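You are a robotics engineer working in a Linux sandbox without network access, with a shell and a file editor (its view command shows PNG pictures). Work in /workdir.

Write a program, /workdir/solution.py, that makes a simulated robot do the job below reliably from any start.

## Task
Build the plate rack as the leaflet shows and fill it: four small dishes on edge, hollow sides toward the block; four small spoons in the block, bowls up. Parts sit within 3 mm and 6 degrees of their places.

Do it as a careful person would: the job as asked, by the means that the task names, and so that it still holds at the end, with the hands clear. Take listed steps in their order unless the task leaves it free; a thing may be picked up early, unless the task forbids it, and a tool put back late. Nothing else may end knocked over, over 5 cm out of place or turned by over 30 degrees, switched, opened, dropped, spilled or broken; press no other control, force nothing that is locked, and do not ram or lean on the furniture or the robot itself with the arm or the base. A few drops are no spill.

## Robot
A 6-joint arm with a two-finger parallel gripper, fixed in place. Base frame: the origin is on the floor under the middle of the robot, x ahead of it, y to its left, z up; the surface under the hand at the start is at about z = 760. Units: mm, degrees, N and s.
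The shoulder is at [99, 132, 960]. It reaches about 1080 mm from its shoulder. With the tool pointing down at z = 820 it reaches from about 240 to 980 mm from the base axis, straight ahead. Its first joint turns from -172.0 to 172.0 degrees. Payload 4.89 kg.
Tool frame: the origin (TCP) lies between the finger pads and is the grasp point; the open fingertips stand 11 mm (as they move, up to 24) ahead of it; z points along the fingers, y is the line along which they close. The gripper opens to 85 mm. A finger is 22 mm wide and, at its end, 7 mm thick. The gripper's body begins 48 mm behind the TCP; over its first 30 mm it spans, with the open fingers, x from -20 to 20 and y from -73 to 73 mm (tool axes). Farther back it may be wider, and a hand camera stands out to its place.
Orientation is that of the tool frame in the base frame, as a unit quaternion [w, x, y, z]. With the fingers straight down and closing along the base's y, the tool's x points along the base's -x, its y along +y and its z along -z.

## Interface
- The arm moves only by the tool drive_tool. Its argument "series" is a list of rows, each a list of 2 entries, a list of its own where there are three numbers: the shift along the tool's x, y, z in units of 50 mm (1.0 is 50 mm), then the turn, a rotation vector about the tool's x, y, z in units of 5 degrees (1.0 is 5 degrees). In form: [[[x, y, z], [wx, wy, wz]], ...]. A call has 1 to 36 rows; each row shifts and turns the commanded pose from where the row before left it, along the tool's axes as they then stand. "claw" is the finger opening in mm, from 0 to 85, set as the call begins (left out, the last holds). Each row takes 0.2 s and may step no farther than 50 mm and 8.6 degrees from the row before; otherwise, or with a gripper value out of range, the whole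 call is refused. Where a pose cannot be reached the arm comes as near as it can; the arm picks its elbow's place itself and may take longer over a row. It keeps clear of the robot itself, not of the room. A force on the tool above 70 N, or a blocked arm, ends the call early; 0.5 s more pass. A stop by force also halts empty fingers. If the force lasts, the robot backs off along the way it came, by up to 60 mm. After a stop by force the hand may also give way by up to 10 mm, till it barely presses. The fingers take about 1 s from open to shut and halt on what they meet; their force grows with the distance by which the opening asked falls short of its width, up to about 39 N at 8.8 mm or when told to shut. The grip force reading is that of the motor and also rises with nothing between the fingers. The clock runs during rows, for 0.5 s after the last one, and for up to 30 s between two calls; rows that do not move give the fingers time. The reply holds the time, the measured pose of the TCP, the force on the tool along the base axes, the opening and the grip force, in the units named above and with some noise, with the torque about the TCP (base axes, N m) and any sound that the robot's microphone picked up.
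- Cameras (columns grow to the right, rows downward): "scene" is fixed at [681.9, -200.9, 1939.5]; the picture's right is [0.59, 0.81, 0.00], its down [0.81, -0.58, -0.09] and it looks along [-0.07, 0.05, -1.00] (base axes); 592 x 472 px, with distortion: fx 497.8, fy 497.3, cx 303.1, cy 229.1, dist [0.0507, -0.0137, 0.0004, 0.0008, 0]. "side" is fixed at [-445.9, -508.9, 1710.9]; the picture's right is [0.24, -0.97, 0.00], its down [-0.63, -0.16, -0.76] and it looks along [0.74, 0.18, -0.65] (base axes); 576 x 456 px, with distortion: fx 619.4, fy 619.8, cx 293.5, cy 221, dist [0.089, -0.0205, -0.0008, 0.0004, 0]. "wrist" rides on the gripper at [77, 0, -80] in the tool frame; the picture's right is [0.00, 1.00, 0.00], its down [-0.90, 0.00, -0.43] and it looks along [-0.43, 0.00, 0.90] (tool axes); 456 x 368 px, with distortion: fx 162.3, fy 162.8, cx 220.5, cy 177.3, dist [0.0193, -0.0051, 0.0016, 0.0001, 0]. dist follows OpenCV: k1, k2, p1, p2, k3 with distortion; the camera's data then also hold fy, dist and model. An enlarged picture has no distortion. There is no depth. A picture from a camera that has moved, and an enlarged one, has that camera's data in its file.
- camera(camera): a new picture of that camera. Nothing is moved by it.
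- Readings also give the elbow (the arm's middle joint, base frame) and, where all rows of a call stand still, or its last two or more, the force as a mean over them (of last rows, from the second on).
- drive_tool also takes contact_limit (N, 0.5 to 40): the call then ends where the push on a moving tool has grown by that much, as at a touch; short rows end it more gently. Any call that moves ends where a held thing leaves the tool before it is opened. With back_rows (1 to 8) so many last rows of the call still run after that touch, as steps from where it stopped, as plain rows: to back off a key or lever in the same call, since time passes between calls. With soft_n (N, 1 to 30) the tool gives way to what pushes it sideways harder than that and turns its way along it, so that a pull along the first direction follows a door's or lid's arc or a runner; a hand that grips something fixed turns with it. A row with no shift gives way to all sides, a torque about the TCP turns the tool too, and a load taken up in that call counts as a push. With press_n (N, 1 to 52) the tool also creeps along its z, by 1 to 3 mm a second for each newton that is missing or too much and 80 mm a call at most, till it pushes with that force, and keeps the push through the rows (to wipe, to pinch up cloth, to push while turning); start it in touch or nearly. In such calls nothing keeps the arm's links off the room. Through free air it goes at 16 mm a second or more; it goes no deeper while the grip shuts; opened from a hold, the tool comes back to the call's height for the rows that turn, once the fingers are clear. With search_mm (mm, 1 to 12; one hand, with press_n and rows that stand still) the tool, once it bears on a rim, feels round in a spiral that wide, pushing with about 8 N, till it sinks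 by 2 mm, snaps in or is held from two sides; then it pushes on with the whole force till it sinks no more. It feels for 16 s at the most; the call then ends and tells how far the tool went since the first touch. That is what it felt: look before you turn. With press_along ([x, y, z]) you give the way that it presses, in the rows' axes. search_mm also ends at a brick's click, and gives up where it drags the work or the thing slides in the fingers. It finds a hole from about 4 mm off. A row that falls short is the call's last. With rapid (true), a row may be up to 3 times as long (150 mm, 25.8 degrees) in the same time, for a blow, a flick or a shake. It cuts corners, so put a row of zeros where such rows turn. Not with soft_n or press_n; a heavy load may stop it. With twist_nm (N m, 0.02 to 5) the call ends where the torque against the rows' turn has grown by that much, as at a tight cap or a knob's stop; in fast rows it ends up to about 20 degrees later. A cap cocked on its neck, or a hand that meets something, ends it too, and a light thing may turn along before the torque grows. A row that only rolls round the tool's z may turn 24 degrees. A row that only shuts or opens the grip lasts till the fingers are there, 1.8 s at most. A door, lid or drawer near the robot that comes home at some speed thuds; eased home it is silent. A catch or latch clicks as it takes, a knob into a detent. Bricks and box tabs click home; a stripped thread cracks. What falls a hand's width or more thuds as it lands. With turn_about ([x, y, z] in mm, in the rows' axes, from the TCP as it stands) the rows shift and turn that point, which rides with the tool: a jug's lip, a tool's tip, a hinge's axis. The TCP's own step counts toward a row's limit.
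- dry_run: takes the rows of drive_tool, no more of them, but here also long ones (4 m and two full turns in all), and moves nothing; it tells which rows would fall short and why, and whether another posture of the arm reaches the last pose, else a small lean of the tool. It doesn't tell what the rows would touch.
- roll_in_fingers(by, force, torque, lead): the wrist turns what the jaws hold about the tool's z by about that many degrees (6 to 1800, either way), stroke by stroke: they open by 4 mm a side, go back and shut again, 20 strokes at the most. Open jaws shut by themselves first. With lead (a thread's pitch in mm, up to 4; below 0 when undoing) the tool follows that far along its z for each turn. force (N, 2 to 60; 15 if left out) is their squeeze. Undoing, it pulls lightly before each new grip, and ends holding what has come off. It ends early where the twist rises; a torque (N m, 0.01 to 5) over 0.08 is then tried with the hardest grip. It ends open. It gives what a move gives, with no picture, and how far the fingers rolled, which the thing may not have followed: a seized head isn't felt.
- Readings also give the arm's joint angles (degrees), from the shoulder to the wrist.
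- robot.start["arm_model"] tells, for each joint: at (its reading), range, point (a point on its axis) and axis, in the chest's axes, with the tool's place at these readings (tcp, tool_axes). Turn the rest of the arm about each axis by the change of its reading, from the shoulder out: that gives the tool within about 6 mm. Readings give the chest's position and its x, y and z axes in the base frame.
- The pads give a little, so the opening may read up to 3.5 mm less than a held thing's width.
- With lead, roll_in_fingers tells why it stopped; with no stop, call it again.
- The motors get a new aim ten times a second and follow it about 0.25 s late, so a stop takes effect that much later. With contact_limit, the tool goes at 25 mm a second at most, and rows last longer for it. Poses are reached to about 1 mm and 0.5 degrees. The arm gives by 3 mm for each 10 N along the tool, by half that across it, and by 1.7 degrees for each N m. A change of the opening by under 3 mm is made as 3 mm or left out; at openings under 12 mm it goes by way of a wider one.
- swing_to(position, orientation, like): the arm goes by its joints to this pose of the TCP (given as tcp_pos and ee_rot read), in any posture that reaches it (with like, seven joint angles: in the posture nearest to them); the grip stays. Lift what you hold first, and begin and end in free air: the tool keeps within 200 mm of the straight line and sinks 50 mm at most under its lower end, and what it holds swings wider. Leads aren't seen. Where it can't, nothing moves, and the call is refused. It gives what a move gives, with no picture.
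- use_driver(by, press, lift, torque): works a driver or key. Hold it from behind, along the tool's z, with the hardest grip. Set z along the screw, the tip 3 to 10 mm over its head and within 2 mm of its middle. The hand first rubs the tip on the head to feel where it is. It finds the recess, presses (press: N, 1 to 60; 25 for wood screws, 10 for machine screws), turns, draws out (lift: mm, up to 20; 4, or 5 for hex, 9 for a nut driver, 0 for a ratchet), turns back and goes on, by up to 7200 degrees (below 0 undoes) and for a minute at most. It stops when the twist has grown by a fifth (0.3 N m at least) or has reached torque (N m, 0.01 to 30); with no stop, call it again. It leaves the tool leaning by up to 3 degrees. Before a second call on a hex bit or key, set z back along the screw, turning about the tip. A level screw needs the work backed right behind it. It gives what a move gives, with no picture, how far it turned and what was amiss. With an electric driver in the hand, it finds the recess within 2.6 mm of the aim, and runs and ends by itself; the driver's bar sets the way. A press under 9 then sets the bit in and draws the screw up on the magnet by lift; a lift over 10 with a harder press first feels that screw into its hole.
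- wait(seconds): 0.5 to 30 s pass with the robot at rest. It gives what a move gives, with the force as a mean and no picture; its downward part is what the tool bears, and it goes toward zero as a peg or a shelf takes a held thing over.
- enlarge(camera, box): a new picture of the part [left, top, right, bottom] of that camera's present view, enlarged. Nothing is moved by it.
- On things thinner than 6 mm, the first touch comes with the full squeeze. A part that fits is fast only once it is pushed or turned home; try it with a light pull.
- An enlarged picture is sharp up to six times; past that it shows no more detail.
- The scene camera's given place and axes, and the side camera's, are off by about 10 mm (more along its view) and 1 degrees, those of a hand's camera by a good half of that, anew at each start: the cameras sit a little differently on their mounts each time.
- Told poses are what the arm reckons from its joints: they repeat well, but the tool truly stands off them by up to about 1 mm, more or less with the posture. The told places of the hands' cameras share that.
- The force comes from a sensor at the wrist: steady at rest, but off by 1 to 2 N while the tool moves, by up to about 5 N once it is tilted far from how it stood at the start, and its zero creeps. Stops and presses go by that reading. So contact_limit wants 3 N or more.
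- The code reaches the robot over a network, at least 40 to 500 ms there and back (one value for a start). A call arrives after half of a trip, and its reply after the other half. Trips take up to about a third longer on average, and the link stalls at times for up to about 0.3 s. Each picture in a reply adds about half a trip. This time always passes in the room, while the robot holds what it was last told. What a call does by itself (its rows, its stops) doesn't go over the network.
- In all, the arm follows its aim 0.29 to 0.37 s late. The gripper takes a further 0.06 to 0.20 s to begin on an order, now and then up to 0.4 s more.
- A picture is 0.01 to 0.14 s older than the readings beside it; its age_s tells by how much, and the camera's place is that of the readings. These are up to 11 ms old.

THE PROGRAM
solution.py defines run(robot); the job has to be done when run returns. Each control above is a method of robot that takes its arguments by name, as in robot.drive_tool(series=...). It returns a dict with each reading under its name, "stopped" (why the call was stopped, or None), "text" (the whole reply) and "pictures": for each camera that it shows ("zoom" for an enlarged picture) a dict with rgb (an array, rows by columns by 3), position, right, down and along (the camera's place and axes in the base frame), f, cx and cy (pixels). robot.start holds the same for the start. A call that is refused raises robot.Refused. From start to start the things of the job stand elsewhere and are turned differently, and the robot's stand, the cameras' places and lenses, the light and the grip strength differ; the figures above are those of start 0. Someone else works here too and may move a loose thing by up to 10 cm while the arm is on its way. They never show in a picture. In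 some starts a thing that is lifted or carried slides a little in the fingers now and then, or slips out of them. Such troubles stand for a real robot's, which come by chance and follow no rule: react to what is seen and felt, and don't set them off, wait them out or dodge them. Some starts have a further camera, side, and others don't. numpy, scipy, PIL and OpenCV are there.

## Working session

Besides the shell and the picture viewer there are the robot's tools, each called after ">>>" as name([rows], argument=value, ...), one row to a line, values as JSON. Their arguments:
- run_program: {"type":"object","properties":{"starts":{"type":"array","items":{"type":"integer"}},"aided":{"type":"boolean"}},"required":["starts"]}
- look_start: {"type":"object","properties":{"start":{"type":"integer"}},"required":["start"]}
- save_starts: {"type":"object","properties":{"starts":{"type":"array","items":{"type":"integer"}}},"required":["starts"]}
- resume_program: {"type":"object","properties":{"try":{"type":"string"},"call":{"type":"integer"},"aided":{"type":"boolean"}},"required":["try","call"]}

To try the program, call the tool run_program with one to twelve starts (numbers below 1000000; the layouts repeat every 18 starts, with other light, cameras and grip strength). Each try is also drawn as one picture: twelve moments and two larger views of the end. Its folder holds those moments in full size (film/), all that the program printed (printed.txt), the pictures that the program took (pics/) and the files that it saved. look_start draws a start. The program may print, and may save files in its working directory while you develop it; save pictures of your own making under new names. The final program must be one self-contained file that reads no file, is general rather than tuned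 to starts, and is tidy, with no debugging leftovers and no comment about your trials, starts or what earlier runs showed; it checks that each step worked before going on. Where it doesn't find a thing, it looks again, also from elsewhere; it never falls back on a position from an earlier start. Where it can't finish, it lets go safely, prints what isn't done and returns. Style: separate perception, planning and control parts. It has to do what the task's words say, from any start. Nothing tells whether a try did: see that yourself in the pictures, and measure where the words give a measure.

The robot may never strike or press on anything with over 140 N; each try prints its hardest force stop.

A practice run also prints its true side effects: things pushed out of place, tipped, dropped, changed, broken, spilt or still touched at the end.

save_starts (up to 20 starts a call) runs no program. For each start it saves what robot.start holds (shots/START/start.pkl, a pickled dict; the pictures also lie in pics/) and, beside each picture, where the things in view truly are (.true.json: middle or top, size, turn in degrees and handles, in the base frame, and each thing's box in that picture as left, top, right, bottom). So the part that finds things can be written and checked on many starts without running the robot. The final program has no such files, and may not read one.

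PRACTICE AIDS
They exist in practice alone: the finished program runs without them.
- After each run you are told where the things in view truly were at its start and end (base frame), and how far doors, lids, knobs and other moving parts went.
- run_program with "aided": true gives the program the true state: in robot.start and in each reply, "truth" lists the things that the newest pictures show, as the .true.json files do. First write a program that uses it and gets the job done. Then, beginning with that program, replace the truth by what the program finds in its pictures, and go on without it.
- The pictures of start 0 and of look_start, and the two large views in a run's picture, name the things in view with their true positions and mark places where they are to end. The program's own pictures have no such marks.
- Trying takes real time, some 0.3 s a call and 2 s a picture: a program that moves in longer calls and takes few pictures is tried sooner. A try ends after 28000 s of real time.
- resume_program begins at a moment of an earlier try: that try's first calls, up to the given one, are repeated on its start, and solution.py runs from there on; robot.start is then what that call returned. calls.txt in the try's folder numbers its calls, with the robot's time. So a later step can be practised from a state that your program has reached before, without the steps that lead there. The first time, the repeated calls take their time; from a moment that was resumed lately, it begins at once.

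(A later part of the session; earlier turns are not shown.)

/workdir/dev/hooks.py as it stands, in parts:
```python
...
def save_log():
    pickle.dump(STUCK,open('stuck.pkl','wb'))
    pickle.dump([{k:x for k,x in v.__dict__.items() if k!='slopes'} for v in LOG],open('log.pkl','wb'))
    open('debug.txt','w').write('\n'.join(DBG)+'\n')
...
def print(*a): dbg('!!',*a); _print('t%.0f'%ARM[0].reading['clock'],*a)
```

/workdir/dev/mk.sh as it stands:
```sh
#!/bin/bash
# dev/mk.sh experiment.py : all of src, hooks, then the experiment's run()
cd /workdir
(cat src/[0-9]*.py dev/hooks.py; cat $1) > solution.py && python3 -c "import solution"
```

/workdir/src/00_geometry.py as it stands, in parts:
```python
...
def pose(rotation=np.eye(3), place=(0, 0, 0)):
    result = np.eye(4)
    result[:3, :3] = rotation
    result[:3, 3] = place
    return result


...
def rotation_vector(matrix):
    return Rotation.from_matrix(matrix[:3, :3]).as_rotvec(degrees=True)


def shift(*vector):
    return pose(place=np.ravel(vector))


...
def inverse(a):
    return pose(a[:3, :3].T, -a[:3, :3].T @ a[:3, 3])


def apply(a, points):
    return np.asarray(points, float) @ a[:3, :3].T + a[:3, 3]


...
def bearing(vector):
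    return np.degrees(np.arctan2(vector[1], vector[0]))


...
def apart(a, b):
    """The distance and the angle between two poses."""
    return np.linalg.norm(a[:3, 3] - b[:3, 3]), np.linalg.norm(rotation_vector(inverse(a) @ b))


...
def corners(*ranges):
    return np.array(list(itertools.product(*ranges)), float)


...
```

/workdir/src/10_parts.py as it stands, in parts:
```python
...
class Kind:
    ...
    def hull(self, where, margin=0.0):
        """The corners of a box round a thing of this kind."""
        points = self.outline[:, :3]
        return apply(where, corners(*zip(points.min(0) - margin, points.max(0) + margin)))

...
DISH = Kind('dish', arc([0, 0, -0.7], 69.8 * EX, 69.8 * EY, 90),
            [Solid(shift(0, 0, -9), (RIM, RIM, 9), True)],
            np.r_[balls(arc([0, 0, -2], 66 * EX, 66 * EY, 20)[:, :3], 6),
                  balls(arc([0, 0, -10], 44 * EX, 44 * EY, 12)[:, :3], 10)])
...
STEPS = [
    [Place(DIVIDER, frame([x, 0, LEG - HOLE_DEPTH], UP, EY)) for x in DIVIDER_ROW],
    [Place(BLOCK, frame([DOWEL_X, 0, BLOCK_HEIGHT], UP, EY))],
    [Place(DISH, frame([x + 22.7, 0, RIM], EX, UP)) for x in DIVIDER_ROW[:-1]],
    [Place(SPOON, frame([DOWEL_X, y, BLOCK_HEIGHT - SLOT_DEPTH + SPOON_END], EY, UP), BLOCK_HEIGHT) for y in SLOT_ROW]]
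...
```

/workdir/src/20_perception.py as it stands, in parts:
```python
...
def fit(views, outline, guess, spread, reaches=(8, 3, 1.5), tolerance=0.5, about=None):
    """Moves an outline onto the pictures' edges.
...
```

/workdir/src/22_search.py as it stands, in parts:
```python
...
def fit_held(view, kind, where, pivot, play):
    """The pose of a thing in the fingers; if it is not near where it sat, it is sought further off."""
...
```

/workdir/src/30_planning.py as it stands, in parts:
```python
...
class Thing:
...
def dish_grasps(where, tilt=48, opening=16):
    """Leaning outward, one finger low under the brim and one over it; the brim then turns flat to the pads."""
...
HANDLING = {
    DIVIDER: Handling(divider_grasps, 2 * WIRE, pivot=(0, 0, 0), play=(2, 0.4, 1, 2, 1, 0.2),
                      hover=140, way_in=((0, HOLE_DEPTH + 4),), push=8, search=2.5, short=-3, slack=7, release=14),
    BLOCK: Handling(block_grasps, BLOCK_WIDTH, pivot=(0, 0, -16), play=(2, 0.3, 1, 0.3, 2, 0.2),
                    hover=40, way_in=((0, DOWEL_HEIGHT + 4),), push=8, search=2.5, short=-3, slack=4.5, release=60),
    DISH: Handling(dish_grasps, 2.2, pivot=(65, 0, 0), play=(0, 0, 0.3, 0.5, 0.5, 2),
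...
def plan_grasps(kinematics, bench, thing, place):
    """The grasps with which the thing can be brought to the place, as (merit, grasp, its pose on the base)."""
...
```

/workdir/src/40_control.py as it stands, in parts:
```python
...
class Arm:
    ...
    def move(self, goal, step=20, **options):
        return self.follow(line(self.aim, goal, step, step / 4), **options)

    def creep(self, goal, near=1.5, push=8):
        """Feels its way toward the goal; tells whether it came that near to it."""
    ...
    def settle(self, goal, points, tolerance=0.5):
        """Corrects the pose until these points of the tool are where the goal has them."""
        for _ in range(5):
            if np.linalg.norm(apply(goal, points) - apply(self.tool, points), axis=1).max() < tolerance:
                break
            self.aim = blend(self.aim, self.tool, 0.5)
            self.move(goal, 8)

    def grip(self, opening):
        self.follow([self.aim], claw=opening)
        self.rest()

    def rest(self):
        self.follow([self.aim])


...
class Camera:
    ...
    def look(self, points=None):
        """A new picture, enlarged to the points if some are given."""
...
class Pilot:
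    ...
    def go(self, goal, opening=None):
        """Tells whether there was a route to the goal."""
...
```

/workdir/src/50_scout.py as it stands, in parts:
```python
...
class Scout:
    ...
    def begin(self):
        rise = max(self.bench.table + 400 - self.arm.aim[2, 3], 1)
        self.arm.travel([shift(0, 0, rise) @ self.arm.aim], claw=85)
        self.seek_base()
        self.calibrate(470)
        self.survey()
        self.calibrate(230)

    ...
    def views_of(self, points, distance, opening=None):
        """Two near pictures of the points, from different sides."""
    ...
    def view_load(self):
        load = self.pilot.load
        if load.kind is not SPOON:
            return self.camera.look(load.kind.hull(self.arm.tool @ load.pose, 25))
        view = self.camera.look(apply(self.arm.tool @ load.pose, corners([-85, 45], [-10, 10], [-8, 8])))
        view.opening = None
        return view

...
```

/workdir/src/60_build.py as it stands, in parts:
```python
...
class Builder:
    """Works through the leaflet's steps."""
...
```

```bash
cd /workdir; grep -n -B14 -A12 '!!' runs/027_start27/debug.txt | cut -c1-200 | head -90; cat runs/027_start27/calls.txt | awk '$0~/left the tool/' | head
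```

```text
17-t194   creep True [ 1.11 -0.38  0.12] rot [-0.12  0.12 -0.06] F [-0.7, 0.3, 0.5]
18-t203   creep True [ 0.01 -0.48  1.52] rot [ 0.02  0.18 -0.08] F [-0.1, -0.1, 3.9]
19-t203   fit load_stays 75 [31] q0.62 n40 [0.24 0.08 0.06] [-0.64 -0.49 -0.49]
20-t203 == release divider w 5.7
21-t206 grip 14 [ 774.5 -214.5  895.4] F [-0.68, 0.49, 1.27] w 14.0  
22-t208   fit fit_rack 192 [32] q0.80 n188 [0.53 0.07 0.  ] [ 0.    0.   -0.02]
23-t208   fit stands 77 [33] q0.63 n58 [ 0.67 -1.26 -0.17] [-0.12 -0.03 -0.28]
24-t208 == pick divider w 14.0
25-t218   fit inspect divider [34, 35] q0.44 n158 [-3.14  0.73 -0.45] [-0.02  1.   -0.06]
26-t223   fit confirm divider [36] q0.69 n60 [ 0.37  0.08 -0.01] [ 0.04 -0.23  0.2 ]
27-t229   creep True [ 0.06 -0.08  0.45] rot [-0.1  -0.03  0.09] F [-0.3, 0.5, 1.6]
28-t232 grip 0 [ 511.2 -478.6  899.3] F [-0.27, 0.52, 1.48] w 5.7  
29-t238 == deliver divider w 5.7
30-t241   stop {} [ 698.7 -291.3 1041.9] F [-1.0, 0.6, 1.5] w 0.0 stopped in row 9: the held thing left the tool; the commanded pose is now the measured one 
31:t241 !! Divider: the arm was stopped: stopped in row 9: the held thing left the tool; the commanded pose is now the measured one.
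32-t241 == recover  w 0.0
33-t245 grip 10 [ 698.5 -291.6 1041.6] F [-0.81, 0.67, 1.27] w 9.9  
34-t260   find rack 0.8s 0.75(684,-303,779) 0.40(858,-121,779)
35-t268   fit fit_rack 192 [40] q0.63 n192 [-0.36  0.36  0.  ] [0. 0. 0.]
36-t268   fit fit_rack 192 [41] q0.61 n192 [-0.32  0.31  0.  ] [0. 0. 0.]
37-t320   find divider 1.6s 0.58(773,-215,893) 0.44(461,-520,891) 0.43(480,-502,893) 0.40(441,-547,892)
38-t320   find block 1.6s 0.74(620,-161,819)
39-t320   find dish 1.6s 0.77(910,55,785) 0.75(804,-70,785) 0.73(931,-177,783) 0.66(1125,-11,779)
40-t320   find spoon 2.4s 0.76(320,-600,779) 0.75(342,-577,779) 0.73(388,-532,779) 0.69(365,-555,779)
41-t353   find divider 2.5s 0.57(772,-215,891) 0.47(440,-547,892) 0.44(480,-502,892) 0.43(463,-524,890)
42-t353   find block 2.5s 0.72(620,-161,819)
43-t353   find dish 2.5s 0.77(910,55,785) 0.75(804,-71,784) 0.73(931,-177,783) 0.66(1125,-11,779)
--
84-t548   creep True [-0.11  0.68  0.49] rot [0.02 0.04 0.06] F [-0.6, 0.3, 1.1]
85-t552 grip 0 [ 462.6 -525.   899.6] F [-0.55, 0.44, 1.02] w 5.7  
86-t557 == deliver divider w 5.7
87-t561   load [91] q0.62 [-0.62 -0.21 -0.31] [ 0.49 -0.38 -0.1 ]
88-t566   fit fit_rack 160 [92] q0.78 n149 [0.72 0.75 0.  ] [ 0.    0.   -0.01]
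89-t566   load [93] q0.51 [-0.09 -0.01  0.05] [ 0.   -0.27 -0.04]
90-t570   creep True [-0.68 -0.21  0.61] rot [-0.03  0.03 -0.02] F [-1.4, 0.4, 0.4]
91-t582   creep True [0.02 0.09 2.51] rot [ 0.01  0.13 -0.04] F [-1.0, 0.2, 1.8]
92-t582   fit load_stays 75 [94] q0.54 n40 [0.35 0.14 0.06] [-0.52 -0.23 -0.51]
93-t582 == release divider w 5.7
94-t585 grip 14 [ 710.5 -277.   898.1] F [-1.11, 0.42, 1.55] w 14.0  
95-t587   fit fit_rack 144 [95] q0.81 n140 [-0.15 -0.15  0.  ] [ 0.    0.   -0.06]
96-t587   fit stands 77 [96] q0.45 n57 [ 0.06 -0.68 -0.08] [-0.01 -0.25 -0.06]
97-t587 == pick divider w 14.0
98:t587 !! Divider: no divider can be taken.
99-t587 == recover  w 14.0
100-t592 grip 24 [ 720.7 -266.2  940.4] F [-1.21, 0.08, 0.86] w 23.9  
101-t608   find rack 0.8s 0.69(684,-303,779) 0.42(858,-122,779)
102-t617   fit fit_rack 144 [100] q0.68 n144 [-0.67  0.57  0.  ] [ 0.    0.   -0.16]
103-t617   fit fit_rack 144 [101] q0.60 n144 [-0.63  0.4   0.  ] [ 0.    0.   -0.09]
104-t668   find divider 1.7s 0.52(772,-214,893) 0.45(709,-277,893) 0.43(731,-256,892) 0.41(749,-239,893)
105-t668   find block 1.8s 0.76(620,-161,819)
106-t668   find dish 1.8s 0.75(931,-177,783) 0.75(910,55,784) 0.74(804,-70,784) 0.66(1125,-11,778)
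107-t668   find spoon 2.4s 0.79(342,-577,779) 0.78(365,-555,779) 0.77(387,-532,779) 0.77(320,-600,779)
108-t702   find divider 2.0s 0.52(773,-215,890) 0.45(710,-278,893) 0.43(749,-239,892) 0.42(731,-257,892)
109-t702   find block 2.6s 0.72(620,-161,819)
110-t702   find dish 2.6s 0.75(931,-177,783) 0.75(910,55,784) 0.75(804,-71,784) 0.66(1125,-11,778)
111-t702   find spoon 3.4s 0.80(342,-578,779) 0.80(365,-555,779) 0.79(387,-533,779) 0.78(320,-600,778)
112-t702 == pick divider w 84.8
113-t721   fit inspect divider [123, 124] q0.11 n158 [-2.14 -1.43  0.02] [-2.11  0.18  0.65]
114:t721 !! Divider: a divider is not where it was seen.
115-t721 == recover  w 19.5
116-t726 grip 29.5 [ 506.5 -495.5  962.6] F [-0.94, -0.7, 0.85] w 29.6  
117-t740   find rack 0.8s 0.69(684,-303,779) 0.48(476,-519,779)
118-t750   fit fit_rack 144 [128] q0.60 n144 [-0.28  0.51  0.  ] [ 0.    0.   -0.08]
119-t750   fit fit_rack 144 [129] q0.67 n144 [-0.44  0.41  0.  ] [ 0.    0.   -0.14]
120-t800   find divider 1.7s 0.51(772,-214,893) 0.43(710,-277,892) 0.42(749,-239,893) 0.41(731,-256,892)
121-t800   find block 1.9s 0.75(620,-161,819)
122-t800   find dish 1.8s 0.76(910,55,785) 0.74(804,-70,785) 0.72(932,-177,783) 0.64(1125,-11,778)
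123-t800   find spoon 2.9s 0.78(365,-555,779) 0.77(342,-577,779) 0.77(387,-532,779) 0.77(320,-600,779)
124-t835   find divider 2.3s 0.50(773,-215,893) 0.42(710,-278,893) 0.42(749,-239,893) 0.41(731,-257,892)
125-t835   find block 2.7s 0.72(620,-161,819)
126-t835   find dish 2.6s 0.76(910,55,785) 0.74(804,-71,784) 0.72(932,-177,783) 0.64(1125,-11,778)
127-t835   find spoon 3.4s 0.80(365,-555,779) 0.79(342,-578,778) 0.79(387,-533,779) 0.79(319,-600,778)
128-t835 == pick divider w 84.8
129-t857   fit inspect divider [151, 152] q0.11 n158 [-4.05 -1.97 -1.13] [-1.38  0.1   0.62]
130:t857 !! Divider: a divider is not where it was seen.
131-t857 == recover  w 20.0
132-t862 grip 30 [ 459.2 -541.1  964.4] F [-0.21, -0.6, -0.47] w 29.9  
133-t876   find rack 0.8s 0.67(684,-303,779) 0.48(476,-519,779)
134-t886   fit fit_rack 144 [156] q0.61 n144 [-0.61  0.29  0.  ] [ 0.    0.   -0.12]
135-t886   fit fit_rack 144 [157] q0.65 n144 [-0.35  0.4   0.  ] [ 0.    0.   -0.18]
136-t937   find divider 1.6s 0.50(773,-214,893) 0.42(749,-240,893) 0.41(709,-277,892) 0.36(731,-256,892)
137-t937   find block 1.8s 0.72(620,-161,819)
138-t937   find dish 1.8s 0.78(910,55,785) 0.75(804,-70,785) 0.73(931,-177,783) 0.65(1125,-11,779)
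139-t937   find spoon 2.6s 0.79(365,-555,779) 0.78(342,-577,779) 0.77(320,-600,779) 0.77(388,-532,779)
140-t970   find divider 2.3s 0.51(773,-215,889) 0.44(710,-278,892) 0.42(749,-239,892) 0.41(438,-451,893)
141-t970   find block 2.6s 0.69(620,-161,818)
142-t970   find dish 2.8s 0.77(910,55,785) 0.75(804,-70,784) 0.73(931,-177,783) 0.65(1125,-11,779)
143-t970   find spoon 3.6s 0.78(342,-578,779) 0.78(365,-555,779) 0.77(388,-533,779) 0.77(319,-600,778)
144-t970 == pick divider w 85.3
145-t993   fit inspect divider [179, 180] q0.13 n158 [ 0.26 -2.38 -1.52] [-0.93 -0.09  1.68]
```

View /workdir/runs/027_start27/film.png

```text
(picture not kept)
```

```bash
cd /workdir; grep -n -B8 -A6 '!!' runs/027_start20/debug.txt | cut -c1-200 | head -70; echo; grep -n -B12 -A8 '!!' runs/027_start22/debug.txt | cut -c1-200 | head -90
```

```text
39-t258   creep True [0.5  0.3  1.96] rot [-0.12  0.13  0.09] F [0.7, 0.8, -1.1]
40-t258   fit load_stays 75 [40] q0.51 n39 [0.36 0.2  0.05] [-0.25  0.32 -0.22]
41-t258 == release divider w 5.7
42-t261 grip 14 [ 605.6 -145.5  898. ] F [0.69, 0.87, -1.03] w 14.0  
43-t263   fit fit_rack 176 [41] q0.68 n169 [-0.31 -0.14  0.  ] [ 0.  0. -0.]
44-t263   fit stands 77 [42] q0.61 n56 [-0.07 -0.17 -0.06] [-0.22 -0.08 -0.41]
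45-t263 == pick divider w 14.0
46-t273   fit inspect divider [43, 44] q0.08 n153 [ 1.7  -4.17  1.31] [-2.31 -0.31  1.23]
47:t273 !! Divider: a divider is not where it was seen.
48-t273 == recover  w 20.0
49-t277 grip 30 [ 265.8 -397.5  960.7] F [-0.33, -0.06, 0.65] w 29.9  
50-t291   find rack 0.7s 0.60(525,-202,780) 0.46(730,-54,780)
51-t299   fit fit_rack 176 [48] q0.64 n176 [-0.4  -0.04  0.  ] [ 0.    0.   -0.04]
52-t299   fit fit_rack 176 [49] q0.55 n176 [-0.44  0.49  0.  ] [ 0.    0.   -0.01]
53-t347   find divider 1.4s 0.54(257,-331,893) 0.49(626,-130,892) 0.46(605,-147,893) 0.45(299,-476,893) 0.44(323,-452,890) 0.40(367,-408,891)
--
72-t430   fit fit_rack 160 [71] q0.75 n153 [-0.36  0.49  0.  ] [ 0.    0.   -0.11]
73-t430   fit stands 77 [72] q0.57 n51 [-0.04  3.43 -0.25] [-1.7  -0.08 -0.19]
74-t430 == pick divider w 14.0
75-t439   fit inspect divider [73, 74] q0.43 n158 [-1.98  1.59  3.47] [-0.71 -0.1  -0.37]
76-t443   fit confirm divider [75] q0.66 n58 [-0.23  0.6   0.24] [-0.13 -0.08  0.1 ]
77-t454   creep True [-0.25  0.75  0.26] rot [ 0.17  0.1  -0.09] F [0.5, 0.8, -0.6]
78-t457 grip 0 [ 324.3 -452.9  899.4] F [0.47, 0.98, -0.61] w 5.7  
79-t462   stop {} [ 324.2 -453.  1049.6] F [0.4, 0.7, -0.5] w 0.0 stopped in row 8: the held thing left the tool; the commanded pose is now the measured one 
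80:t462 !! Divider: it is not in the fingers as it should be.
81-t462 == recover  w 0.0
82-t466 grip 10 [ 324.3 -453.1 1049.4] F [0.52, 0.74, -0.61] w 9.9  
83-t478   find rack 0.8s 0.60(526,-202,780) 0.44(730,-54,780)
84-t487   fit fit_rack 160 [79] q0.67 n160 [-0.42 -0.43  0.  ] [ 0.   0.  -0.1]
85-t487   fit fit_rack 160 [80] q0.62 n160 [-0.65  0.37  0.  ] [ 0.    0.   -0.05]
86-t535   find divider 1.9s 0.45(627,-131,892) 0.44(580,-162,896) 0.44(295,-479,893) 0.44(605,-147,893)
--
106-t571   find block 2.1s 0.59(262,-331,829)
107-t571   find dish 2.5s 0.62(1006,9,779) 0.61(682,0,785) 0.59(801,117,786) 0.57(860,-167,781)
108-t571   find spoon 3.3s 0.63(179,-531,779) 0.63(200,-507,779) 0.62(248,-463,780) 0.61(224,-486,779)
109-t606   find divider 2.5s 0.46(575,-167,898) 0.44(628,-130,887) 0.42(605,-148,893)
110-t606   find block 2.4s 0.59(262,-331,829)
111-t606   find dish 3.3s 0.64(800,118,786) 0.62(1005,9,780) 0.61(682,0,785) 0.61(859,-166,785)
112-t606   find spoon 3.7s 0.63(179,-531,779) 0.63(200,-507,779) 0.62(248,-463,780) 0.61(224,-486,779)
113-t606 == pick divider w 85.3
114:t606 !! Divider: no divider can be taken.
115-t606 == recover  w 85.3
116-t622 grip 85 [ 504.6 -624.1 1214.7] F [2.26, 1.29, -1.37] w 85.3  
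117-t634   find rack 0.8s 0.63(526,-202,780) 0.46(730,-54,780)
118-t643   fit fit_rack 160 [112] q0.69 n160 [-0.28 -0.04  0.  ] [ 0.    0.   -0.11]
119-t643   fit fit_rack 160 [113] q0.54 n160 [-0.48  0.05  0.  ] [ 0.    0.   -0.05]
120-t691   find divider 1.7s 0.45(605,-147,893) 0.45(576,-165,896) 0.45(296,-480,893)
--
161-t856   creep False [-0.54 -0.3  18.56] rot [-0.17 -0.1   0.08] F [0.9, 0.7, -1.7]
162-t876   search [ -1.6  -1.7 -13.2]
163-t876   fit load_stays 77 [150] q0.52 n41 [-0.02 -0.12  0.03] [-1.31 -0.43 -1.01]
164-t876 == release divider w 6.0
165-t881 grip 14 [ 554.7 -184.4  901.4] F [0.64, 1.33, 0.12] w 14.0  
166-t882   fit fit_rack 144 [151] q0.72 n137 [0.18 0.86 0.  ] [ 0.    0.   -0.67]
167-t882   fit stands 77 [152] q0.60 n56 [ 0.03  3.65 -0.19] [-2.02 -0.17  0.01]
168-t882 == pick divider w 14.0
169:t882 !! Divider: no divider can be taken.
170-t882 == recover  w 14.0
171-t887 grip 24 [ 566.4 -174.9  940.9] F [0.26, 0.12, -0.47] w 23.9  
172-t904   find rack 0.9s 0.58(525,-203,780) 0.44(730,-54,780)
173-t912   fit fit_rack 144 [156] q0.70 n144 [-0.53  0.    0.  ] [0.   0.   0.01]
174-t912   fit fit_rack 144 [157] q0.73 n144 [-0.46 -0.3   0.  ] [ 0.    0.   -0.05]
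175-t960   find divider 1.7s 0.46(630,-137,893) 0.44(577,-169,892) 0.42(607,-151,893) 0.41(554,-187,893)
--
195-t989   find block 2.3s 0.60(262,-331,827)
196-t989   find dish 2.7s 0.63(1006,9,779) 0.61(800,117,786) 0.61(682,0,785) 0.57(863,-168,781)
197-t989   find spoon 3.4s 0.68(248,-462,778) 0.68(225,-486,778) 0.68(179,-531,779) 0.66(200,-507,778)
198-t1026   find divider 2.9s 0.42(574,-172,891) 0.42(632,-137,889) 0.41(552,-187,895) 0.40(607,-152,893)
199-t1026   find block 2.5s 0.60(262,-331,827)
200-t1026   find dish 3.2s 0.66(800,118,786) 0.63(1005,9,785) 0.62(682,0,785) 0.59(859,-166,785)

110-t442   load [82] q0.60 [ 0.    0.   -0.19] [ -0.25  -0.26 -10.98]
111-t447   creep True [ 0.38 -0.42  0.24] rot [-0.12  0.2  -0.28] F [0.1, 0.6, -0.2]
112-t450   creep True [0.38 0.08 0.74] rot [-0.12  0.2  -0.28] F [-0.5, 1.2, 0.2]
113-t452   creep True [0.69 0.03 0.54] rot [-0.12  0.2  -0.28] F [-0.7, 1.0, -0.1]
114-t461   creep True [-0.47  0.68 -0.06] rot [-0.12  0.2  -0.28] F [-1.0, 0.3, 0.4]
115-t463   creep True [-0.83  0.67 -0.56] rot [-0.12  0.2  -0.28] F [-1.0, 1.0, 0.3]
116-t469   creep False [-0.23 -0.03 14.44] rot [-0.07 -0.17  0.22] F [-0.4, 1.1, 1.7]
117-t470   load [83] q0.44 [0.   0.   0.12] [-0.02  0.04  0.78]
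118-t479   creep False [-0.09  0.5  14.09] rot [-0.13 -0.04  0.08] F [-0.5, 1.3, 0.8]
119-t480   load [84] q0.47 [ 0.   -0.   -0.04] [ 0.15  0.05 -1.16]
120-t490   creep False [-0.27 -0.15 14.36] rot [-0.03 -0.03 -0.02] F [-0.6, 1.2, 1.9]
121-t490   load [85] q0.54 [0.   0.   0.13] [0.06 0.19 1.4 ]
122:t490 !! Dish: it does not go in.
123-t490 == recover  w 2.0
124-t503   find rack 1.4s 0.57(650,-338,780) 0.46(522,-464,780)
125-t510   fit fit_rack 256 [89] q0.70 n256 [0.05 0.11 0.  ] [ 0.    0.   -0.05]
126-t510   fit fit_rack 256 [90] q0.70 n256 [-0.46 -0.07  0.  ] [ 0.    0.   -0.05]
127-t510 == deliver dish w 2.0
128-t514   fit fit_rack 256 [91] q0.59 n256 [-0.71 -0.49  0.  ] [ 0.    0.   -0.08]
129-t514   load [92] q0.35 [ 0.    0.   -0.06] [-0.12 -0.16 18.15]
130-t521   creep True [ 0.18 -0.32 -0.57] rot [ 0.04 -0.05  0.19] F [-0.8, -0.8, -0.6]
--
150-t607   creep True [-1.37 -0.24  1.4 ] rot [-0.08  0.11 -0.25] F [-0.6, 0.3, -0.1]
151-t610   creep True [-1.53  0.35  1.  ] rot [-0.08  0.11 -0.25] F [-0.4, 0.2, 0.0]
152-t617   creep True [-0.03  0.15  9.4 ] rot [-0.08  0.11 -0.25] F [-0.6, 0.1, 0.4]
153-t617 == release dish w 2.0
154-t619 grip 12.5 [ 702.4 -286.3  941.4] F [-0.58, 0.16, 0.44] w 12.9  
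155-t621   fit stands 44 [99] q0.72 n41 [ 0.01 -1.13  4.38] [-1.82 -2.81 -0.79]
156-t621 == pick dish w 12.9
157-t631   fit inspect dish [100, 101] q0.85 n180 [0.32 1.13 0.79] [ 3.04 -4.48  0.  ]
158-t640   fit confirm dish [102] q0.94 n74 [-0.44  0.57 -0.61] [-0.56 -0.08  0.  ]
159-t650   creep True [ 0.46 -0.56 -0.37] rot [-0.03 -0.03 -0.14] F [0.2, 5.5, 2.4]
160-t651   stop {'claw': 0} [917.9  96.1 797.6] F [0.52, 5.15, 3.09] w 0.0 stopped in row 1: the held thing left the tool; the commanded pose is now the measured one 
161-t652 grip 0 [917.9  96.2 797.6] F [0.72, 4.52, 2.46] w 0.0  
162:t656 !! Dish: it is not in the fingers as it should be.
163-t656 == recover  w 0.0
164-t659 grip 10 [917.3  95.8 928.2] F [1.17, 5.05, 1.84] w 10.1  
165-t673   find rack 1.2s 0.54(650,-338,780) 0.45(522,-464,780)
166-t681   fit fit_rack 256 [106] q0.63 n256 [-0.04  0.32  0.  ] [ 0.    0.   -0.06]
167-t681   fit fit_rack 256 [107] q0.60 n256 [-0.24 -0.22  0.  ] [ 0.    0.   -0.05]
168-t718   find dish 1.5s 0.71(924,-8,786) 0.66(1086,-74,784)
169-t718   find spoon 2.6s 0.74(353,-568,778) 0.74(330,-590,778) 0.73(308,-613,778) 0.72(285,-636,777)
170-t718 == pick dish w 84.6
171-t732   fit inspect dish [122, 123] q0.85 n180 [ 0.08 -0.65  0.12] [0.07 0.34 0.  ]
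172-t740   fit confirm dish [124] q0.95 n74 [-0.22  0.65 -0.34] [-0.23  0.17 -0.  ]
173-t748   creep True [-0.29 -0.09 -0.1 ] rot [-0.27  0.18 -0.11] F [0.7, 4.9, 2.8]
174-t751 grip 0 [917.   67.  799.2] F [1.48, 4.96, 7.03] w 3.1  
175-t755   stop {} [916.4  67.1 927.4] F [0.3, 4.3, 1.5] w 0.0 stopped in row 6: the held thing left the tool; the commanded pose is now the measured one 
176:t755 !! Dish: it is not in the fingers as it should be.
177-t755 == recover  w 0.0
178-t758 grip 10 [916.3  67.1 927.2] F [0.37, 4.48, 1.38] w 10.1  
179-t772   find rack 1.3s 0.54(650,-338,780) 0.46(522,-464,780)
180-t780   fit fit_rack 256 [128] q0.63 n256 [0.33 0.1  0.  ] [ 0.    0.   -0.05]
181-t780   fit fit_rack 256 [129] q0.60 n256 [-0.1  -0.04  0.  ] [ 0.    0.   -0.02]
182-t817   find dish 1.6s 0.67(895,118,784) 0.65(1087,-74,783)
183-t817   find spoon 2.3s 0.77(331,-591,778) 0.77(308,-613,777) 0.77(353,-568,778) 0.75(285,-636,778)
184-t817 == pick dish w 85.0
```

View /workdir/runs/027_start20/film.png

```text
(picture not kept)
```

```bash
cd /workdir; grep -v 'find \(dish\|spoon\)' runs/027_start20/debug.txt | cut -c1-170 | sed -n '1,14p;42,72p'; ls runs/027_start20/film; python3 dev/tools.py 027_start20 1 43 44 73 74
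```

```text
t2 dry run refused [ -25.25   84.93 1230.84]
t2 dry run refused [ -25.25   84.93 1230.84]
t2 dry run refused [ -25.25   84.93 1230.84]
t2 dry run refused [ -25.25   84.93 1230.84]
t2 no route overlook [ -25.25   84.93 1230.84] 84 70
t43 calibrated [10, 10, 10, 10, 10] [-8.14  1.45 -1.01] [-0.11  0.88 -0.19] base [ 525.43 -201.64  780.24] -143.94 err 0.43
t95   find leaflet 4.7s 0.78(547,-353,760)
t95   find divider 1.9s 0.57(254,-334,893) 0.55(323,-454,893) 0.50(391,-386,891) 0.50(300,-477,892) 0.49(346,-432,893) 0.45(369,-408,891)
t95   find block 1.8s 0.78(266,-337,826)
t142 calibrated [10, 10, 10, 10, 9] [-4.19  1.28 -2.04] [-0.16  0.27  0.15] base [ 525.98 -201.9   780.52] -144.45 err 0.27
t142 == pick divider w 85.3
t155   fit inspect divider [25, 26] q0.46 n158 [-0.81 -0.45  1.82] [ 0.98  0.62 -0.97]
t159   fit confirm divider [27] q0.67 n60 [0.45 0.4  0.15] [ 0.11 -0.13 -0.01]
t171   creep True [-0.02 -0.4  -0.02] rot [ 0.23 -0.1   0.06] F [-0.2, 0.5, -0.6]
t263   fit stands 77 [42] q0.61 n56 [-0.07 -0.17 -0.06] [-0.22 -0.08 -0.41]
t263 == pick divider w 14.0
t273   fit inspect divider [43, 44] q0.08 n153 [ 1.7  -4.17  1.31] [-2.31 -0.31  1.23]
t273 !! Divider: a divider is not where it was seen.
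t273 == recover  w 20.0
t277 grip 30 [ 265.8 -397.5  960.7] F [-0.33, -0.06, 0.65] w 29.9  
t291   find rack 0.7s 0.60(525,-202,780) 0.46(730,-54,780)
t299   fit fit_rack 176 [48] q0.64 n176 [-0.4  -0.04  0.  ] [ 0.    0.   -0.04]
t299   fit fit_rack 176 [49] q0.55 n176 [-0.44  0.49  0.  ] [ 0.    0.   -0.01]
t347   find divider 1.4s 0.54(257,-331,893) 0.49(626,-130,892) 0.46(605,-147,893) 0.45(299,-476,893) 0.44(323,-452,890) 0.40(367,-408,891)
t347   find block 1.7s 0.62(267,-336,827)
t347 == pick divider w 85.3
t362   fit inspect divider [64, 65] q0.46 n158 [-2.21 -0.63  1.82] [ 1.04  0.53 -0.56]
t365   fit confirm divider [66] q0.68 n59 [0.29 0.64 0.24] [ 0.02 -0.07  0.08]
t377   creep True [0.56 0.46 0.31] rot [-0.1  -0.18  0.31] F [0.3, 0.8, -0.4]
t379 grip 0 [ 370.8 -408.4  899.9] F [0.32, 0.83, -0.53] w 5.7  
t384 == deliver divider w 5.7
t388   load [67] q0.62 [0.19 0.06 0.17] [ 0.54 -0.37 -0.1 ]
t393   fit fit_rack 176 [68] q0.68 n163 [ 0.72 -0.1   0.  ] [ 0.    0.   -0.05]
t393   load [69] q0.51 [ 0.54 -0.    0.03] [-0.02 -0.4  -0.07]
t397   creep True [ 0.26  0.51 -0.14] rot [ 0.17  0.03 -0.36] F [0.9, 0.7, -1.9]
t408   creep False [ 0.26  0.41 14.86] rot [-0.04 -0.12 -0.32] F [0.5, 1.3, 0.0]
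t425   search [  0.   -1.  -15.2]
t425   fit load_stays 75 [70] q0.53 n40 [0.04 0.12 0.04] [-0.29  0.51 -0.44]
t425 == release divider w 5.7
t428 grip 14 [ 581.3 -164.7  896.1] F [1.06, 0.77, -0.94] w 14.0  
t430   fit fit_rack 160 [71] q0.75 n153 [-0.36  0.49  0.  ] [ 0.    0.   -0.11]
t430   fit stands 77 [72] q0.57 n51 [-0.04  3.43 -0.25] [-1.7  -0.08 -0.19]
t430 == pick divider w 14.0
t439   fit inspect divider [73, 74] q0.43 n158 [-1.98  1.59  3.47] [-0.71 -0.1  -0.37]
t443   fit confirm divider [75] q0.66 n58 [-0.23  0.6   0.24] [-0.13 -0.08  0.1 ]
00_0s.png
01_36s.png
02_79s.png
03_129s.png
04_179s.png
05_248s.png
06_382s.png
07_525s.png
08_688s.png
09_816s.png
10_973s.png
11_1116s.png
```

View /workdir/pics/a.png

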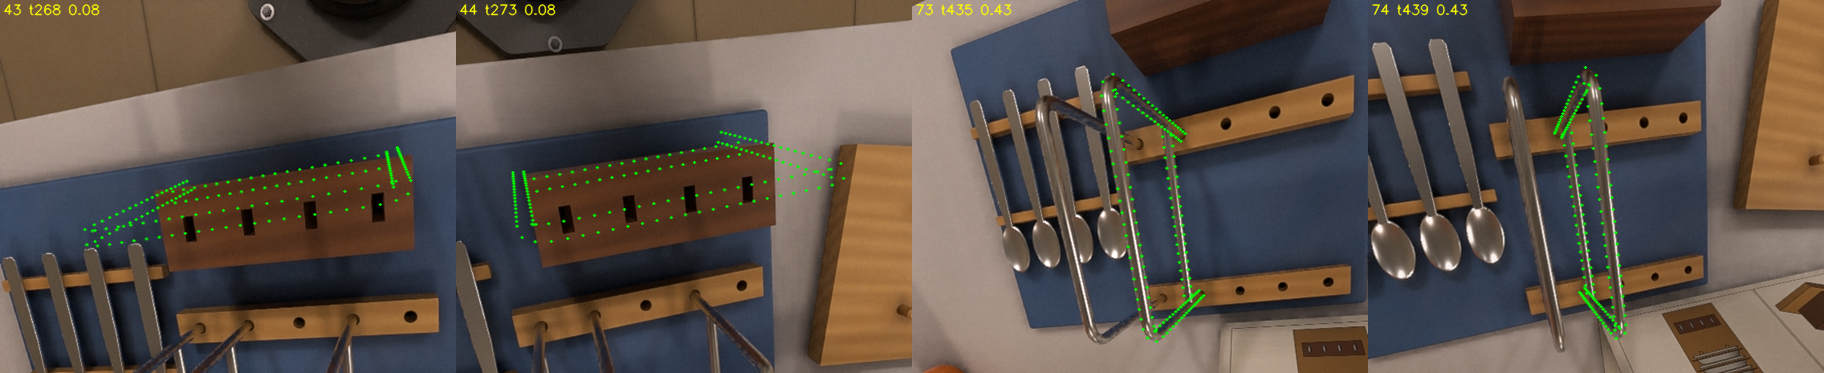

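```bash
cd /workdir; for r in runs/026_start{0,1,9,12} runs/027_*; do echo $r; awk '/== deliver/{k=$4} /== pick/{k=""} k!="" && /creep False|search/{print "   ",k,$0}' $r/debug.txt | cut -c1-110; done; tail -22 runs/027_start20/debug.txt | cut -c1-160
```

```text
runs/026_start0
    divider t248   creep False [ 0.13  0.13 15.64] rot [-0.13  0.15  0.15] F [0.0, 0.8, -0.5]
    divider t268   search [  0.4   2.  -15.8]
    divider t330   creep False [ 0.67 -0.18 14.47] rot [-0.11  0.03 -0.01] F [0.1, 1.0, -0.2]
    divider t349   search [  0.8   2.3 -15.6]
    divider t404   creep False [ 0.03 -0.05 14.22] rot [-0.17  0.02 -0.07] F [0.2, 1.0, -0.2]
    divider t424   search [ -1.1  -1.8 -15.3]
runs/026_start1
    divider t378   creep False [-0.51 -0.14 15.81] rot [ 0.06 -0.19 -0.16] F [0.5, 0.3, -0.7]
    divider t397   search [ -0.6   0.4 -14.3]
runs/026_start9
runs/026_start12
    divider t336   creep False [ 0.25 -0.74 15.53] rot [-0.43  0.07  0.02] F [1.2, -0.6, 0.8]
    divider t350   search [ -0.1   0.2 -15.3]
    divider t556   creep False [ 0.19 -0.34 15.34] rot [-0.09  0.17  0.02] F [0.7, -0.7, 0.9]
    divider t575   search [-3.1  0.5 -4.9]
    divider t586   creep False [-0.83  0.55 14.37] rot [ 0.06 -0.41 -0.27] F [0.3, -0.5, 0.3]
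    divider t604   search [  0.4   2.4 -10.1]
    divider t700   creep False [ 0.59 -0.07 15.09] rot [-0.11 -0.25 -0.18] F [0.2, -0.8, 0.5]
    divider t720   search [  0.3   1.2 -16.1]
runs/027_start18
    divider t409   creep False [-0.14 -0.99 14.48] rot [ 0.05 -0.16 -0.09] F [1.0, 1.8, -0.5]
    divider t429   search [  1.6   1.2 -15. ]
runs/027_start20
    divider t408   creep False [ 0.26  0.41 14.86] rot [-0.04 -0.12 -0.32] F [0.5, 1.3, 0.0]
    divider t425   search [  0.   -1.  -15.2]
    divider t824   creep False [-0.17  0.78  8.03] rot [-0.19 -0.37  0.31] F [0.5, 2.0, -0.8]
    divider t843   search [ 2.   1.9 -1.7]
    divider t856   creep False [-0.54 -0.3  18.56] rot [-0.17 -0.1   0.08] F [0.9, 0.7, -1.7]
    divider t876   search [ -1.6  -1.7 -13.2]
runs/027_start22
    dish t469   creep False [-0.23 -0.03 14.44] rot [-0.07 -0.17  0.22] F [-0.4, 1.1, 1.7]
    dish t479   creep False [-0.09  0.5  14.09] rot [-0.13 -0.04  0.08] F [-0.5, 1.3, 0.8]
    dish t490   creep False [-0.27 -0.15 14.36] rot [-0.03 -0.03 -0.02] F [-0.6, 1.2, 1.9]
runs/027_start27
t1096 no route overlook [ 535.25 -202.01 1181.59] -inf 85
t1096 no route overlook [ 458.11 -172.25 1197.97] -inf 88
t1096 no route overlook [ 377.   -140.96 1214.31] -inf 93
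t1096 no route overlook [ 451.11 -351.86 1181.59] -inf 85
t1096 no route overlook [ 386.29 -300.53 1197.97] -inf 88
t1096 no route overlook [ 318.13 -246.56 1214.31] -inf 93
t1096   find rack 0.3s 
t1096 !! Divider: the base was not found again.
t1096 == recover  w 85.3
t1105 grip 85 [ 853.7  143.3 1262.8] F [0.75, 0.11, 0.55] w 85.3  
t1108 no route overlook [ 571.09  -33.94 1181.59] -inf 85
t1108 no route overlook [ 488.6   -28.43 1197.97] -inf 88
t1108 no route overlook [ 401.85  -22.64 1214.31] -inf 92
t1108 no route overlook [ 535.25 -202.01 1181.59] -inf 85
t1108 no route overlook [ 458.11 -172.25 1197.97] -inf 88
t1108 no route overlook [ 377.   -140.96 1214.31] -inf 93
t1108 no route overlook [ 451.11 -351.86 1181.59] -inf 85
t1108 no route overlook [ 386.29 -300.53 1197.97] -inf 88
t1108 no route overlook [ 318.13 -246.56 1214.31] -inf 93
t1108   find rack 0.2s 
t1108 !! Divider: the base was not found again.
t1116 !! Not done, since a divider could not be set in. Not on the rack: 1 x divider, 1 x block, 4 x dish, 4 x spoon.
```

```bash
cd /workdir; for r in runs/023* runs/026_start{0,1,12} runs/027_start{18,22}; do echo $r; awk '/== pick/{k=$4} /== deliver/{k=""} k=="dish" && /inspect|confirm|creep|grip 0|stop/{print "   ",$0}' $r/debug.txt | cut -c1-120 | grep -v 'fit '; done; python3 dev/tools.py 027_start22 1 100 101 102 124
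```

```text
runs/023_start12
    t608   creep True [ 0.46 -0.21 -0.02] rot [-0.34 -0.47 -0.05] F [0.7, 0.1, 2.4]
    t611 grip 0 [639.9   0.9 798.4] F [0.61, 0.9, 4.58] w 9.9  
    t680   creep True [-0.06  0.06  0.45] rot [0.16 0.3  0.12] F [0.6, 0.2, 2.4]
    t682 grip 0 [758.7 116.1 799. ] F [0.48, 0.57, 4.78] w 9.5  
    t751   creep True [-0.07 -0.63  0.12] rot [ 0.02 -0.01 -0.04] F [0.8, 0.3, 2.7]
    t753 grip 0 [ 771. -119.  798.] F [1.28, 0.69, 5.0] w 10.5  
    t828   creep True [ 0.58 -0.46 -0.21] rot [ 0.06 -0.21 -0.08] F [0.4, 0.3, 3.2]
    t830 grip 0 [881.5 -14.2 798.4] F [1.29, 0.88, 5.22] w 10.5  
runs/023_start3
    t824   creep True [ 0.18 -0.01 -0.21] rot [ 0.09 -0.39 -0.32] F [-0.2, -1.6, 1.3]
    t826 grip 0 [688.9  76.1 799. ] F [-0.34, -1.44, 7.03] w 4.4  
    t898   creep True [ 0.47 -0.22 -0.86] rot [0.1  0.11 0.03] F [-0.5, -1.5, 1.3]
    t901 grip 0 [848.1 -68.3 799.3] F [-0.71, -0.99, 6.07] w 4.4  
    t972   creep True [-0.03 -0.72 -0.5 ] rot [-0.1   0.    0.14] F [0.0, -0.8, 0.9]
    t975 grip 0 [787.6 191.9 799.4] F [-0.3, 0.25, 5.99] w 4.4  
    t1049   creep True [ 0.27 -0.15  0.31] rot [-0.12 -0.02  0.14] F [0.6, -0.1, 0.2]
    t1052 grip 0 [934.9  22.7 800. ] F [0.85, -1.79, 6.05] w 9.1  
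runs/023_start9
    t578   creep True [-0.2  -0.78 -0.72] rot [-0.28 -0.26  0.32] F [-4.1, 1.4, 0.4]
    t580 grip 0 [797.7   4.  797.1] F [-4.36, 2.1, 3.85] w 10.4  
    t642   creep True [-0.15 -0.14  0.29] rot [ 0.22 -0.04  0.33] F [-2.5, 1.8, -2.0]
    t644 grip 0 [ 881.1 -121.1  797.7] F [-1.97, 1.3, 1.19] w 9.6  
    t719   creep True [ 0.06 -0.7  -0.31] rot [ 0.28 -0.22  0.  ] F [-3.6, 1.7, 0.5]
    t721 grip 0 [903.9 131.2 797.7] F [-3.59, 0.31, 3.69] w 10.4  
runs/026_start0
    t562   creep True [0.03 0.37 0.52] rot [-0.2   0.06  0.02] F [-1.1, 1.9, 0.0]
    t565 grip 0 [747.7  67.2 798.6] F [-1.4, 2.01, 3.84] w 9.2  
runs/026_start1
    t471   creep True [ 0.56 -0.9  -0.76] rot [-0.02 -0.15 -0.11] F [0.7, -0.1, 1.6]
    t474 grip 0 [859.1 -41.1 799.1] F [0.13, -1.6, 5.57] w 10.0  
    t531   creep True [ 0.36 -0.24  0.26] rot [ 0.2   0.05 -0.13] F [0.6, 0.5, 1.6]
    t534 grip 0 [694.   61.  799.6] F [0.06, 0.01, 5.11] w 9.2  
    t598   creep True [-0.18 -0.07 -0.14] rot [-0.03 -0.01  0.13] F [-0.1, -0.2, 1.0]
    t600 grip 0 [776.2 191.4 799.6] F [-0.36, 1.23, 4.96] w 9.2  
    t676   creep True [ 0.06 -0.19 -0.06] rot [-0.07  0.02  0.27] F [0.3, 0.6, 1.5]
    t679 grip 0 [932.6  50.6 800.9] F [-0.35, -0.01, 7.63] w 9.2  
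runs/026_start12
    t800   creep True [-0.38  0.05 -0.2 ] rot [ 0.37 -0.09 -0.35] F [0.9, 0.5, 3.1]
    t803 grip 0 [639.4   1.3 798.3] F [0.72, 0.93, 5.28] w 9.9  
    t868   creep True [-0.14 -0.17  0.01] rot [ 0.25  0.05 -0.2 ] F [0.6, 0.4, 3.1]
    t871 grip 0 [758.6 116.3 798.9] F [0.99, 1.01, 4.64] w 9.5  
    t934   creep True [-0.17 -0.58 -0.07] rot [ 0.12  0.06 -0.09] F [1.1, 0.2, 2.3]
    t937 grip 0 [ 770.6 -118.7  798.9] F [1.79, 0.73, 5.01] w 9.9  
    t1027   creep True [-0.02 -0.41  0.01] rot [-0.19  0.17  0.01] F [0.8, 0.4, 3.6]
    t1029 grip 0 [881.1 -14.6 799.5] F [0.88, 0.78, 4.76] w 9.5  
runs/027_start18
    t520   creep True [ 0.22  0.03 -0.58] rot [-0.03  0.08  0.47] F [0.1, 1.9, -0.5]
    t523 grip 0 [859.9 188.6 798.1] F [-0.18, 1.17, 2.43] w 10.4  
    t586   creep True [-0.49 -0.58  0.16] rot [ 0.29 -0.04 -0.04] F [-0.4, 1.4, -0.6]
    t589 grip 0 [747.3  66.8 797.7] F [-0.73, 1.97, 2.54] w 10.1  
    t663   creep True [-0.44 -1.09 -0.7 ] rot [-0.13  0.12  0.11] F [0.3, 0.9, -0.3]
    t666 grip 0 [884.6 -46.4 796.2] F [0.74, 0.72, 1.52] w 11.5  
    t740   creep True [ 0.49 -0.51 -0.38] rot [ 0.16  0.05 -0.02] F [-1.4, 2.0, -2.0]
    t743 grip 0 [979.3  71.8 797.9] F [-2.03, 2.49, 1.08] w 10.1  
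runs/027_start22
    t430   creep True [ 0.34 -0.   -0.25] rot [0.08 0.21 0.1 ] F [0.1, 4.9, 2.8]
    t432 grip 0 [796.4 -14.8 799.6] F [-0.45, 6.29, 8.09] w 3.1  
    t576   creep True [ 0.39 -0.5  -0.  ] rot [ 0.34 -0.   -0.14] F [0.5, 5.2, 2.2]
    t579 grip 0 [ 917.9 -164.4  799.6] F [-0.84, 5.74, 6.56] w 3.9  
    t650   creep True [ 0.46 -0.56 -0.37] rot [-0.03 -0.03 -0.14] F [0.2, 5.5, 2.4]
    t651   stop {'claw': 0} [917.9  96.1 797.6] F [0.52, 5.15, 3.09] w 0.0 stopped in row 1: the held thing left the too
    t652 grip 0 [917.9  96.2 797.6] F [0.72, 4.52, 2.46] w 0.0  
    t748   creep True [-0.29 -0.09 -0.1 ] rot [-0.27  0.18 -0.11] F [0.7, 4.9, 2.8]
    t751 grip 0 [917.   67.  799.2] F [1.48, 4.96, 7.03] w 3.1  
    t755   stop {} [916.4  67.1 927.4] F [0.3, 4.3, 1.5] w 0.0 stopped in row 6: the held thing left the tool; the comma
    t843   creep True [0.57 0.45 0.02] rot [-0.04  0.03 -0.11] F [2.0, -4.0, 0.2]
    t845 grip 0 [902.   42.7 805. ] F [1.92, -4.48, 5.42] w 4.3  
    t910   creep True [ 0.09 -0.14 -0.83] rot [-0.16  0.05  0.06] F [0.3, 4.0, 2.0]
    t912 grip 0 [1033.8  -16.3  799.4] F [-0.2, 4.92, 6.14] w 9.0  
```

View /workdir/pics/a.png

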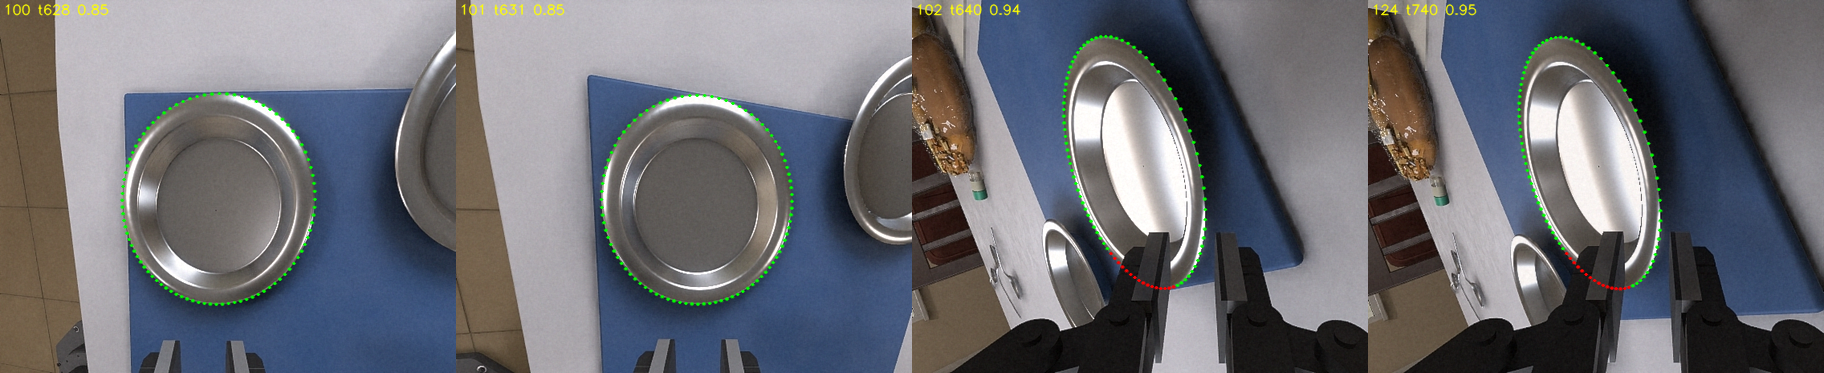

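```bash
cd /workdir; cat > dev/e15.py <<'EOF'


def run(robot):
    b=Builder(robot); arm=b.arm; sc=b.scout; P=b.pilot
    try:
        sc.begin()
        place=STEPS[2][0]
        thing=min([t for t in b.bench.loose if t.kind is DISH],key=lambda t:apart(t.pose,b.bench.base)[0])
        for tilt,op,first,bias in ((48,16,0,0),(36,18,0,0),(48,16,7.5,0),(36,18,8.5,0),(25,19,0,0),(42,16,0,1.2),(25,19,9,0)):
            HANDLING[DISH]=HANDLING[DISH]._replace(grasps=lambda w:dish_grasps(w,tilt,op))
            views=sc.views_of(DISH.hull(thing.pose,40),220,20)
            thing.pose=fit(views,DISH.outline,thing.pose,(20,20,4,6,6,0),(40,15,5,2)).pose
            for _,grasp,seat in plan_grasps(P.kinematics,b.bench,thing,place)[:8]:
                tool=thing.pose@grasp.tool
                if bias: tool=tool@shift(0,-bias*np.sign(tool[2,1]),-bias)
                if P.go(tool@shift(0,0,-40),grasp.opening): break
            near=tool@shift(0,0,-20); arm.move(near,8); arm.settle(near,[[0,0,24]]); ok=arm.creep(tool,3)
            arm.grip(first); w0=arm.opening; f0=arm.reading['wrist_force']; o=arm.tool
            arm.move(shift(0,0,25)@arm.aim,5); w1=arm.opening
            if first: arm.grip(0)
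            arm.move(shift(0,0,15)@arm.aim,5); arm.move(shift(0,0,90)@arm.aim,15); arm.rest()
            P.load=Thing(DISH,grasp.held); v=sc.view_load()
            r=fit_held(v,DISH,v.tool@grasp.held,(65,0,0),(4,0,0.3,0.5,0.5,3)); E=inverse(v.tool@grasp.held)@r.pose
            sc.camera.look(apply(arm.tool,corners([-14,14],[-20,20],[5,45])))
            print(tilt,op,first,bias,'at',thing.pose[:3,3].round(),'dir %.0f'%bearing(tool[:3,2]),ok,'w',w0,w1,arm.opening,'F',f0,'grip',arm.reading['grip_force'],'q%.2f'%r.quality,'depth',(apply(E,[65,0,0])-[65,0,0]).round(1),rotation_vector(E).round(1),v.index)
            arm.move(shift(0,0,45)@o,15); arm.move(shift(0,0,6)@o,5); arm.grip(op); P.load=None
            arm.move(arm.aim@shift(0,0,-45),9)
    finally: save_log()
EOF
dev/mk.sh dev/e15.py
```

```text
(no output)
```

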